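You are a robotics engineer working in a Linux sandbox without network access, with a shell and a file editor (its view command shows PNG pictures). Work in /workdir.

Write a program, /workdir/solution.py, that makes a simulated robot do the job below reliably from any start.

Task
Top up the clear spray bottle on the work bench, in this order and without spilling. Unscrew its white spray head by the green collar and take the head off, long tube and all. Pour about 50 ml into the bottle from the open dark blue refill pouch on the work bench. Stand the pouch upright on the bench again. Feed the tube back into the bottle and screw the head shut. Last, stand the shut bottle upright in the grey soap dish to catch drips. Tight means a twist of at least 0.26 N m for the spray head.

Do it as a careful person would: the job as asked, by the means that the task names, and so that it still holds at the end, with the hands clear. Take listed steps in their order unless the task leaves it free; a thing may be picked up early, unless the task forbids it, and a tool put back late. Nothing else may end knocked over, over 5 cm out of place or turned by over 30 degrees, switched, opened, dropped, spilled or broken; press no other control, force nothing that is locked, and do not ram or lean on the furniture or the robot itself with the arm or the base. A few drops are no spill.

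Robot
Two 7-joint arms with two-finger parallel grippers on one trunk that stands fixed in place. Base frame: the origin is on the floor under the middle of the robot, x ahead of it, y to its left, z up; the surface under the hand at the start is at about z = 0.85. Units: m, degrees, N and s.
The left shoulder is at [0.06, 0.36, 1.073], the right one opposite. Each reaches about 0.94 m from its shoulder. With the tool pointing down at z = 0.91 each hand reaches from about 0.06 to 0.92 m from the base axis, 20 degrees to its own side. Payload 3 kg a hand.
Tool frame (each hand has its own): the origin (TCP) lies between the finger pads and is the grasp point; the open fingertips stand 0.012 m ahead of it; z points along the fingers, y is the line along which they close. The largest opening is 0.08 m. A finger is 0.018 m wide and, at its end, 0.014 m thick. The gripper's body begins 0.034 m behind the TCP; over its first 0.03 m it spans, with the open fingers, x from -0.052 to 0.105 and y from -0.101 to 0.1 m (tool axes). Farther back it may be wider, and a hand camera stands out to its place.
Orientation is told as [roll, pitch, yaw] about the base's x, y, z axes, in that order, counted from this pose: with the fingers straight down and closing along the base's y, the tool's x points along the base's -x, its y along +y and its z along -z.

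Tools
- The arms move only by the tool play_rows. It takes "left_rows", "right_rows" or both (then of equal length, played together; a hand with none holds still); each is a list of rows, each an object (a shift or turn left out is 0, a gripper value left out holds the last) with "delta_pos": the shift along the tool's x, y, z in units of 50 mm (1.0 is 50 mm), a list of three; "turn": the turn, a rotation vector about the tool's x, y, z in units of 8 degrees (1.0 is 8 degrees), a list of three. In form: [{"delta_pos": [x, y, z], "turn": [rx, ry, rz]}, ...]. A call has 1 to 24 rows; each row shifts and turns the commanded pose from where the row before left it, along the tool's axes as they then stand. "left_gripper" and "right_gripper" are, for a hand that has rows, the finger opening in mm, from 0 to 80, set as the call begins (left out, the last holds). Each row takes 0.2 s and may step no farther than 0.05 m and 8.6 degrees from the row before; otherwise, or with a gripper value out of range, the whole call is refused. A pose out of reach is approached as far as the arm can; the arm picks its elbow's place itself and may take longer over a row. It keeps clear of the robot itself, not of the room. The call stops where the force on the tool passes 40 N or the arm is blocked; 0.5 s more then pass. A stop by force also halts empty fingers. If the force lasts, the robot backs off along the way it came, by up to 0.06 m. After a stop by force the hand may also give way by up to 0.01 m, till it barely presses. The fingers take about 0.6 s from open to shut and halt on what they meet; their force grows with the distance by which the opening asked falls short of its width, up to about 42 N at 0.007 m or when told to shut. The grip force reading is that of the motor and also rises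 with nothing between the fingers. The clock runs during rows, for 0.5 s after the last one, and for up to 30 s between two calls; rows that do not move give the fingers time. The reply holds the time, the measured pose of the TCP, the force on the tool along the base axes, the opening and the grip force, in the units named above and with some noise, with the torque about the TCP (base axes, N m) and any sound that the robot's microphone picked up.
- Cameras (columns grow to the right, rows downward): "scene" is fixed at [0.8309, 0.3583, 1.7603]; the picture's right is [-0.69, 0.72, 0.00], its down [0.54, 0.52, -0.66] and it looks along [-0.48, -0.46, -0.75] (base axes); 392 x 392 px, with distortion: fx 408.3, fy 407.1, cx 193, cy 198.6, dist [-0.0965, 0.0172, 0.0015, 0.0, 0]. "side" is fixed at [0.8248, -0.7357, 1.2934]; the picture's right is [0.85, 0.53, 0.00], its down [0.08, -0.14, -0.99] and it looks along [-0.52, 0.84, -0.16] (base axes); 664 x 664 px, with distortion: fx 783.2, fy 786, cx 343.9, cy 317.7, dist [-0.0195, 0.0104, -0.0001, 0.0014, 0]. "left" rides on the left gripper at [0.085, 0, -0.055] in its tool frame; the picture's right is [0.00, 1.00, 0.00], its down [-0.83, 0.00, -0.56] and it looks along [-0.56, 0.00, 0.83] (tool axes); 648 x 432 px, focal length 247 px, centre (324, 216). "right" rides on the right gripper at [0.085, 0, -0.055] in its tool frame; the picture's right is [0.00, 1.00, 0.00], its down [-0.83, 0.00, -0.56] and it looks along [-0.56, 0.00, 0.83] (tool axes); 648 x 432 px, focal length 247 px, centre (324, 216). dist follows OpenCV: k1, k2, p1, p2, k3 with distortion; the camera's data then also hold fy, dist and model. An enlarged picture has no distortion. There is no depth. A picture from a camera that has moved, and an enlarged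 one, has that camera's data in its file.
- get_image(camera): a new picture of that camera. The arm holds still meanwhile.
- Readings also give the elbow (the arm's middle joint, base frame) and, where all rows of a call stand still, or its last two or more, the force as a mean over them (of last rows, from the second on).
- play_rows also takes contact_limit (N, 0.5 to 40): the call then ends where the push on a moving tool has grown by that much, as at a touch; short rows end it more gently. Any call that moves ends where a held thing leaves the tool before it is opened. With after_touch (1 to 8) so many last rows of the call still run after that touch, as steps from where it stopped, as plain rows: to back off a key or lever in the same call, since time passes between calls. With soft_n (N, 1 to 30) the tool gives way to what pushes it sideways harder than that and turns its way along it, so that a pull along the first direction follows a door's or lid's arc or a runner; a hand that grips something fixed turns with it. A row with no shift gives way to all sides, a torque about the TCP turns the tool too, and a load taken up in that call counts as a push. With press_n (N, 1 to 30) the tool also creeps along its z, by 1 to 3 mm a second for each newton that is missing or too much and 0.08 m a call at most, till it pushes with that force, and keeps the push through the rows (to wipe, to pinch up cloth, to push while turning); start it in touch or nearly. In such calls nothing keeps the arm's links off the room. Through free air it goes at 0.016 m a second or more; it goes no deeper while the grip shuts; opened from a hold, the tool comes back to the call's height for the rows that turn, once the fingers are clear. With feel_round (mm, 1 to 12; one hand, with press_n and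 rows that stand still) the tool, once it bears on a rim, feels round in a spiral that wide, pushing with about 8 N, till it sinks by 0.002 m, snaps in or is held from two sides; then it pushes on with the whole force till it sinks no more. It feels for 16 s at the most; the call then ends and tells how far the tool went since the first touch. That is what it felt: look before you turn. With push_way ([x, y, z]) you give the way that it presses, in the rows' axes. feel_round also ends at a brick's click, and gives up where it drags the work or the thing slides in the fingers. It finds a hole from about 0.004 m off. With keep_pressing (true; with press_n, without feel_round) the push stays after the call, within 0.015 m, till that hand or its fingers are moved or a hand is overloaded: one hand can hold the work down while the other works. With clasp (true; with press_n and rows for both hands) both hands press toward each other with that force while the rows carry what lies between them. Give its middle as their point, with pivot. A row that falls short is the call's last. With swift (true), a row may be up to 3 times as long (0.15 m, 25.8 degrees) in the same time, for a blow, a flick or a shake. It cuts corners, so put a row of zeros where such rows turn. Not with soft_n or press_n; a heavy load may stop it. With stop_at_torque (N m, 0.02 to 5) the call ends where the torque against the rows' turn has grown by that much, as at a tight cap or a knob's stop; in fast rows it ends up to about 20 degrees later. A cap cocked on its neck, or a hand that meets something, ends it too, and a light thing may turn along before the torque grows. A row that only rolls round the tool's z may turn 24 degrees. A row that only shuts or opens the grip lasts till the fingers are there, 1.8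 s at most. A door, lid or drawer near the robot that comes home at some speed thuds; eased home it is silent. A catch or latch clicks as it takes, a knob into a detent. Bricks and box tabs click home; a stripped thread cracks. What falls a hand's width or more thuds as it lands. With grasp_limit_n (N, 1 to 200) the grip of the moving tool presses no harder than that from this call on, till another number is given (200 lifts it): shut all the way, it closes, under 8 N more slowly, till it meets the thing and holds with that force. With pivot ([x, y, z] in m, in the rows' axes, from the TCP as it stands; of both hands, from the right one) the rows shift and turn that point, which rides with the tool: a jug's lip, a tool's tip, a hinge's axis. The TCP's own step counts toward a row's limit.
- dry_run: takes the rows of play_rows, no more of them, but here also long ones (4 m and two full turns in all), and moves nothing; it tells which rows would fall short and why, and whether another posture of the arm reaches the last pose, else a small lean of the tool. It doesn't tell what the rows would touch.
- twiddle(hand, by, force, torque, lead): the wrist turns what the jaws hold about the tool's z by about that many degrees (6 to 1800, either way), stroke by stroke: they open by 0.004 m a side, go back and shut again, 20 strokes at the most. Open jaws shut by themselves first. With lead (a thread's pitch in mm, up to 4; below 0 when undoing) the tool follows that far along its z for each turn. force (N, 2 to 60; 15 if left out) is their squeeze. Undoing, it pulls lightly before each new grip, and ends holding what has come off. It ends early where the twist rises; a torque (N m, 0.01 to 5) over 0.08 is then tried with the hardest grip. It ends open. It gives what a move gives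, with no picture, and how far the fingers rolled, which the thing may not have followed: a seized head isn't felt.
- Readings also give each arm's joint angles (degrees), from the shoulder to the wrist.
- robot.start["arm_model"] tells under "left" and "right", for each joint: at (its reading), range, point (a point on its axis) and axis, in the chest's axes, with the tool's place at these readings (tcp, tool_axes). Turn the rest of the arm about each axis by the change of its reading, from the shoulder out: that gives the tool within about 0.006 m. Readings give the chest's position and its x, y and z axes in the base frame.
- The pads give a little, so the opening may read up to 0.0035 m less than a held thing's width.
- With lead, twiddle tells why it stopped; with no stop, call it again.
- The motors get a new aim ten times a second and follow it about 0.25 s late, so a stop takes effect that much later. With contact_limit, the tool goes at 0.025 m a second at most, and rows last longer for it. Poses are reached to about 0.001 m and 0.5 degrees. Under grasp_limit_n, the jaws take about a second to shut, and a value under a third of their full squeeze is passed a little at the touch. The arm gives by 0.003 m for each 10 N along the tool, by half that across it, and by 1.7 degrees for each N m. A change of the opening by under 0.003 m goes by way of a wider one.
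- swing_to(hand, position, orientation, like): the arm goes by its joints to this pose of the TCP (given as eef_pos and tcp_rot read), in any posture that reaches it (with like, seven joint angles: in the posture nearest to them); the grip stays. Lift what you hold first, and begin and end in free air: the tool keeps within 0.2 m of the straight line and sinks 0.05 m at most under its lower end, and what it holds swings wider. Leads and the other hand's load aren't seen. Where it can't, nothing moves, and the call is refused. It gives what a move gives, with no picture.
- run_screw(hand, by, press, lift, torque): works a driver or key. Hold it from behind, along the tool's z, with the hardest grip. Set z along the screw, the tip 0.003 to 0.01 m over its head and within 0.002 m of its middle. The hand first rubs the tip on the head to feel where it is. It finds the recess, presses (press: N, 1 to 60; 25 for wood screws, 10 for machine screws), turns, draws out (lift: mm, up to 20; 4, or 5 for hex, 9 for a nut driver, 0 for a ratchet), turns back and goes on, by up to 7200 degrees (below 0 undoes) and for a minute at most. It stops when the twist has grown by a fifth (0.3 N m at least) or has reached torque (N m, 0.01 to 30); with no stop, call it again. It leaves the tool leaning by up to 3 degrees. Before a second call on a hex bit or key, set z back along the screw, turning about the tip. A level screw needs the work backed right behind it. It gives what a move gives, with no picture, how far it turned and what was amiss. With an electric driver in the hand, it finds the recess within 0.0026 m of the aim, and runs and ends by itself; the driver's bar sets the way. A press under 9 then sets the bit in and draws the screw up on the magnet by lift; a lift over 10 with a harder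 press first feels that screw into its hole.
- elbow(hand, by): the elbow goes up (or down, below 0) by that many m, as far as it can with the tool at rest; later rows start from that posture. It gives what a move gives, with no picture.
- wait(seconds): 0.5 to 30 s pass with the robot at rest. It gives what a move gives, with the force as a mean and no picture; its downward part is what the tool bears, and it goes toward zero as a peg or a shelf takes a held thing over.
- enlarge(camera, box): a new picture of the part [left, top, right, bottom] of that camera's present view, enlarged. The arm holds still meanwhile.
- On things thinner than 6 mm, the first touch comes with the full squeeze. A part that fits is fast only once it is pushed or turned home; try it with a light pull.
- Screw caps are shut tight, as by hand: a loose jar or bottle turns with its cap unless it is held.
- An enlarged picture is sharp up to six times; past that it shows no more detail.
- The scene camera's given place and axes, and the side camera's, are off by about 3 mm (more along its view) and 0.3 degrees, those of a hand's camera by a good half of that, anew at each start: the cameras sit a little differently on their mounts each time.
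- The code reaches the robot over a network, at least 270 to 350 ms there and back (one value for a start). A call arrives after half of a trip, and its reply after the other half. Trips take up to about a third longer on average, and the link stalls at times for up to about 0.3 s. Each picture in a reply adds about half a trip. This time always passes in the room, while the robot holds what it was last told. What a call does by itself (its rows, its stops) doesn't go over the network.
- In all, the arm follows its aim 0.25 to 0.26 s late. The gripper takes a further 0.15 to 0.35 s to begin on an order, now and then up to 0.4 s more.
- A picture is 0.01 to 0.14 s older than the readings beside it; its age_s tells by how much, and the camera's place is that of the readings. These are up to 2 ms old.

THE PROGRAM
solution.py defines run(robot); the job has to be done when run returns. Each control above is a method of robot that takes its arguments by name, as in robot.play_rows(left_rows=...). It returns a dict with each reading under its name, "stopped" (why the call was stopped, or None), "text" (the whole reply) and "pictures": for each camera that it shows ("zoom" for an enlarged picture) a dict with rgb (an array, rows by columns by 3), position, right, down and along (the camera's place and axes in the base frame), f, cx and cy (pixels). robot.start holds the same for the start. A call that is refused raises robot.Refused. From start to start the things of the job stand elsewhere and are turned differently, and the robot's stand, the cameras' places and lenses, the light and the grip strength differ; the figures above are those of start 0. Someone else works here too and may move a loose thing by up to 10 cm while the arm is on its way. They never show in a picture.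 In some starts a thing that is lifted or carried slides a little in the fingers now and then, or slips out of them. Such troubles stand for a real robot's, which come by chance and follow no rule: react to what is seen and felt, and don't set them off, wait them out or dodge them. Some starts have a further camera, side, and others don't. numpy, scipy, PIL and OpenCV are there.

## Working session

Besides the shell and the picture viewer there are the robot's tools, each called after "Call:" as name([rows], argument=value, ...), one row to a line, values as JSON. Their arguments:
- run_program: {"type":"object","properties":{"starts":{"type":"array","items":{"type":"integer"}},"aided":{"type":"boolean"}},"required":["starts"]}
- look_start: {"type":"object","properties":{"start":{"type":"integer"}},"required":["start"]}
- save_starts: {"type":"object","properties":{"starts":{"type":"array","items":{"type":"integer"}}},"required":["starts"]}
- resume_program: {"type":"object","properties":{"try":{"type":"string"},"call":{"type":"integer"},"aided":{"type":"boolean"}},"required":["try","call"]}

Start 0 reads:
time: 0.0
left_eef_pos: [0.4545, 0.1695, 1.3434]
left_tcp_rot: [0.0, 0.0, 0.0]
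left_wrist_force: [-0.9, -0.6, 0.1]
left_torque: [-0.04, -0.02, 0.0]
left_width: 0.08
left_grip_force: 0.0
left_joint angles: [13.9, -17.1, 9.2, 96.3, 2.8, 100.6, 23.2]
left_elbow: [0.0427, 0.3505, 1.399]
right_eef_pos: [0.4429, -0.1978, 1.3844]
right_tcp_rot: [0.0, 0.0, 0.0]
right_wrist_force: [0.1, -0.1, -0.7]
right_torque: [0.02, -0.01, 0.03]
right_width: 0.0801
right_grip_force: 0.1
right_joint angles: [11.2, -17.5, 8.7, 90.1, 2.7, 107.2, 20.3]
right_elbow: [0.0415, -0.3515, 1.397]
chest position: [0.0, 0.0001, 1.0731]
chest axes: [[1.0, 0.0, 0.0], [0.0, 1.0, 0.0], [0.0, 0.0, 1.0]]
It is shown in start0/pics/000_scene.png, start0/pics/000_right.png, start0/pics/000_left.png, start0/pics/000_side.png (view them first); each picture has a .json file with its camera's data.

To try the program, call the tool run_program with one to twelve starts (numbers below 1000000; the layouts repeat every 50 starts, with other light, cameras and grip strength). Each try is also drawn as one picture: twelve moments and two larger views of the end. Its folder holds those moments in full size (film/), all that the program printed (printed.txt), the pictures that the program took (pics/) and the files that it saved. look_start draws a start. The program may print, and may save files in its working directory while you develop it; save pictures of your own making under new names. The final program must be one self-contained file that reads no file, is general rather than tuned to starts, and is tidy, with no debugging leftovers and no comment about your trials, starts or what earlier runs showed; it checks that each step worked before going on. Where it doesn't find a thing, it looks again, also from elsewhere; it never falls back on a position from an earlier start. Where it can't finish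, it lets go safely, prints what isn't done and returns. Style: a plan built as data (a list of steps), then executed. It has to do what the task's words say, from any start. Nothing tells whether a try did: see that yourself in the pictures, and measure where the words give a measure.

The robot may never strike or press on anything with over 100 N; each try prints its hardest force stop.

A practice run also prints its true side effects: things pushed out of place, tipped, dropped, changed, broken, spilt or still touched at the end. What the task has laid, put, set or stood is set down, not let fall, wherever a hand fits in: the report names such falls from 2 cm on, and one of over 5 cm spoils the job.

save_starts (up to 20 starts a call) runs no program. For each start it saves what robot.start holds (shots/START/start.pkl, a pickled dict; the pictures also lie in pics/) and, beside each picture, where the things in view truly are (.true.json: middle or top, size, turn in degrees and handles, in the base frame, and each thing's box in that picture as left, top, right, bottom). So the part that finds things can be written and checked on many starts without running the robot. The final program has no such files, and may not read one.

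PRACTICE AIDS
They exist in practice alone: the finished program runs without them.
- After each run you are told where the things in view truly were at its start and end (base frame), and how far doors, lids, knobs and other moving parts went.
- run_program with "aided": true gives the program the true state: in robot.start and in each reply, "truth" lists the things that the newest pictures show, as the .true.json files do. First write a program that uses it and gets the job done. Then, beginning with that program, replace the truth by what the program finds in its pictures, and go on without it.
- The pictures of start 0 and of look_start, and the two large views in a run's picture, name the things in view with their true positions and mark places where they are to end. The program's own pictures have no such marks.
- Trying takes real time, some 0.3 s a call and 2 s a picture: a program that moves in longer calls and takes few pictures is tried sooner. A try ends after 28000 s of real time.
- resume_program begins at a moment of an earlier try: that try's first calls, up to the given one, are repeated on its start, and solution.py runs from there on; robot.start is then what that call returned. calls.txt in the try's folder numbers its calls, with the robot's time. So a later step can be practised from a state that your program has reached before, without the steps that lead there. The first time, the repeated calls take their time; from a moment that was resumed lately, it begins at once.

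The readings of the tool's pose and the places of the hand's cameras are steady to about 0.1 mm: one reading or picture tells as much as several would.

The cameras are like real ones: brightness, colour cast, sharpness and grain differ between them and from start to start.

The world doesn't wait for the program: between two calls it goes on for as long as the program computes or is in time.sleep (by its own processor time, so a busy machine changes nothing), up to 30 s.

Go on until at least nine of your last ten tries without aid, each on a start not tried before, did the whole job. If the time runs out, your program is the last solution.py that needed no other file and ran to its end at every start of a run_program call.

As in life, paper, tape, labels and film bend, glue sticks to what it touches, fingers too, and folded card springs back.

```bash
cd /workdir; ls -laR . | head -50; cat start0/pics/*.json; nproc; free -g; python3 -c "import cv2, numpy, scipy; print(cv2.__version__, numpy.__version__, scipy.__version__)"; python3 --version
```

```text
.:
total 16
drwxr-xr-x  4 agent agent 4096 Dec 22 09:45 .
drwxr-xr-x 22 root  root  4096 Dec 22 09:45 ..
drwxr-xr-x  2 agent agent 4096 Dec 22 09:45 pics
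drwxr-xr-x  3 agent agent 4096 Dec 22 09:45 start0

./pics:
total 8
drwxr-xr-x 2 agent agent 4096 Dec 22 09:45 .
drwxr-xr-x 4 agent agent 4096 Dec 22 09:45 ..

./start0:
total 12
drwxr-xr-x 3 agent agent 4096 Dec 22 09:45 .
drwxr-xr-x 4 agent agent 4096 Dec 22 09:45 ..
drwxr-xr-x 2 agent agent 4096 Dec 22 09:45 pics

./start0/pics:
total 1328
drwxr-xr-x 2 agent agent   4096 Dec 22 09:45 .
drwxr-xr-x 3 agent agent   4096 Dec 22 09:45 ..
-rw-r--r-- 1 agent agent    193 Jan  1  1970 000_left.json
-rw-r--r-- 1 agent agent 317932 Jan  1  1970 000_left.png
-rw-r--r-- 1 agent agent    195 Jan  1  1970 000_right.json
-rw-r--r-- 1 agent agent 311449 Jan  1  1970 000_right.png
-rw-r--r-- 1 agent agent    272 Jan  1  1970 000_scene.json
-rw-r--r-- 1 agent agent 217565 Jan  1  1970 000_scene.png
-rw-r--r-- 1 agent agent    276 Jan  1  1970 000_side.json
-rw-r--r-- 1 agent agent 477271 Jan  1  1970 000_side.png
{"position": [0.3689, 0.169, 1.3979], "right": [0.0017, 1.0, -0.0024], "down": [0.8277, -0.0, 0.5612], "along": [0.5612, -0.0029, -0.8277], "f": 247.3, "cx": 324.0, "cy": 216.0, "age_s": 0.046}{"position": [0.3586, -0.198, 1.4398], "right": [0.0018, 1.0, -0.0022], "down": [0.8278, -0.0003, 0.561], "along": [0.561, -0.0028, -0.8278], "f": 247.3, "cx": 324.0, "cy": 216.0, "age_s": 0.029}{"position": [0.8309, 0.3583, 1.7603], "right": [-0.694, 0.7199, 0.0], "down": [0.5399, 0.5205, -0.6615], "along": [-0.4763, -0.4591, -0.7499], "f": 408.3, "cx": 193.0, "cy": 198.6, "fy": 407.1, "dist": [-0.0965, 0.0172, 0.0015, 0.0, 0], "model": "radial", "age_s": 0.089}{"position": [0.8248, -0.7357, 1.2934], "right": [0.8496, 0.5274, 0.0], "down": [0.0848, -0.1366, -0.987], "along": [-0.5205, 0.8386, -0.1608], "f": 783.2, "cx": 343.9, "cy": 317.7, "fy": 786.0, "dist": [-0.0195, 0.0104, -0.0001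, 0.0014, 0], "model": "radial", "age_s": 0.073}2
               total        used        free      shared  buff/cache   available
Mem:               3           0           3           0           0           3
Swap:              0           0           0
4.12.0 2.3.5 1.16.1
Python 3.13.15
```

View /workdir/start0/pics/000_scene.png

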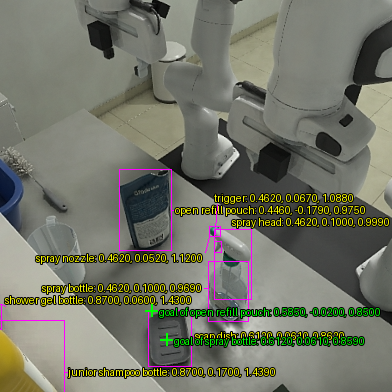

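View /workdir/start0/pics/000_side.png

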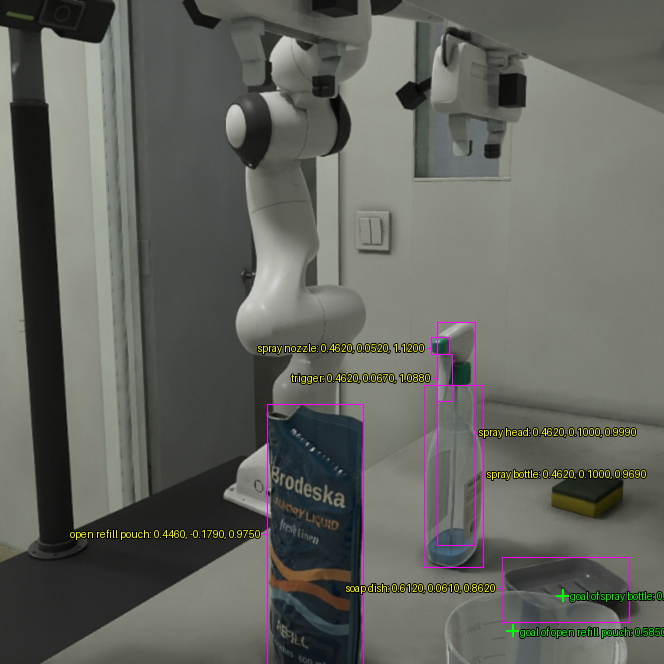

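View /workdir/start0/pics/000_left.png

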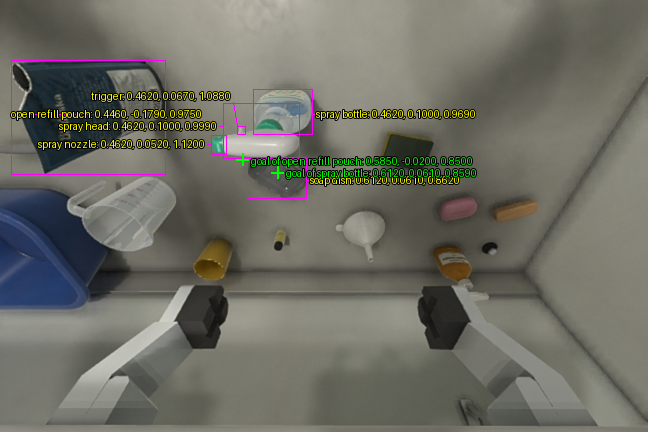

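View /workdir/start0/pics/000_right.png

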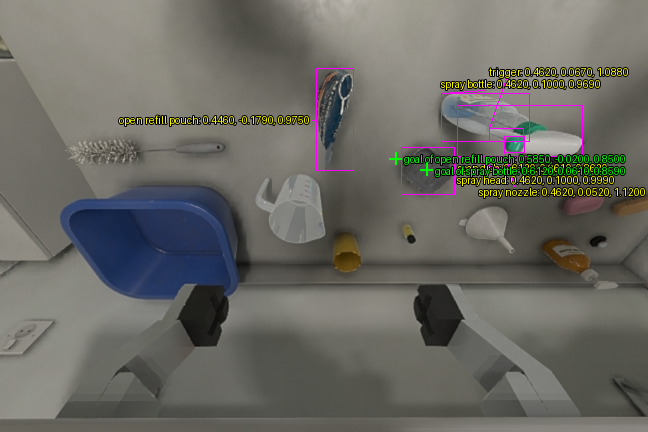

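Call:
save_starts(starts=[0,1,2,3,4,5,6,7,8,9,10,11,12,13,14,15,16,17,18,19])

```text
shots/0: start.pkl, pics/000_scene.true.json, pics/000_right.true.json, pics/000_left.true.json, pics/000_side.true.json
shots/1: start.pkl, pics/000_scene.true.json, pics/000_right.true.json, pics/000_left.true.json, pics/000_side.true.json
shots/2: start.pkl, pics/000_scene.true.json, pics/000_right.true.json, pics/000_left.true.json, pics/000_side.true.json
shots/3: start.pkl, pics/000_scene.true.json, pics/000_right.true.json, pics/000_left.true.json, pics/000_side.true.json
shots/4: start.pkl, pics/000_scene.true.json, pics/000_right.true.json, pics/000_left.true.json, pics/000_side.true.json
shots/5: start.pkl, pics/000_scene.true.json, pics/000_right.true.json, pics/000_left.true.json, pics/000_side.true.json
shots/6: start.pkl, pics/000_scene.true.json, pics/000_right.true.json, pics/000_left.true.json, pics/000_side.true.json
shots/7: start.pkl, pics/000_scene.true.json, pics/000_right.true.json, pics/000_left.true.json, pics/000_side.true.json
shots/8: start.pkl, pics/000_scene.true.json, pics/000_right.true.json, pics/000_left.true.json, pics/000_side.true.json
shots/9: start.pkl, pics/000_scene.true.json, pics/000_right.true.json, pics/000_left.true.json, pics/000_side.true.json
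shots/10: start.pkl, pics/000_scene.true.json, pics/000_right.true.json, pics/000_left.true.json, pics/000_side.true.json
shots/11: start.pkl, pics/000_scene.true.json, pics/000_right.true.json, pics/000_left.true.json, pics/000_side.true.json
shots/12: start.pkl, pics/000_scene.true.json, pics/000_right.true.json, pics/000_left.true.json, pics/000_side.true.json
shots/13: start.pkl, pics/000_scene.true.json, pics/000_right.true.json, pics/000_left.true.json, pics/000_side.true.json
shots/14: start.pkl, pics/000_scene.true.json, pics/000_right.true.json, pics/000_left.true.json, pics/000_side.true.json
shots/15: start.pkl, pics/000_scene.true.json, pics/000_right.true.json, pics/000_left.true.json, pics/000_side.true.json
shots/16: start.pkl, pics/000_scene.true.json, pics/000_right.true.json, pics/000_left.true.json, pics/000_side.true.json
shots/17: start.pkl, pics/000_scene.true.json, pics/000_right.true.json, pics/000_left.true.json, pics/000_side.true.json
shots/18: start.pkl, pics/000_scene.true.json, pics/000_right.true.json, pics/000_left.true.json, pics/000_side.true.json
shots/19: start.pkl, pics/000_scene.true.json, pics/000_right.true.json, pics/000_left.true.json, pics/000_side.true.json
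```

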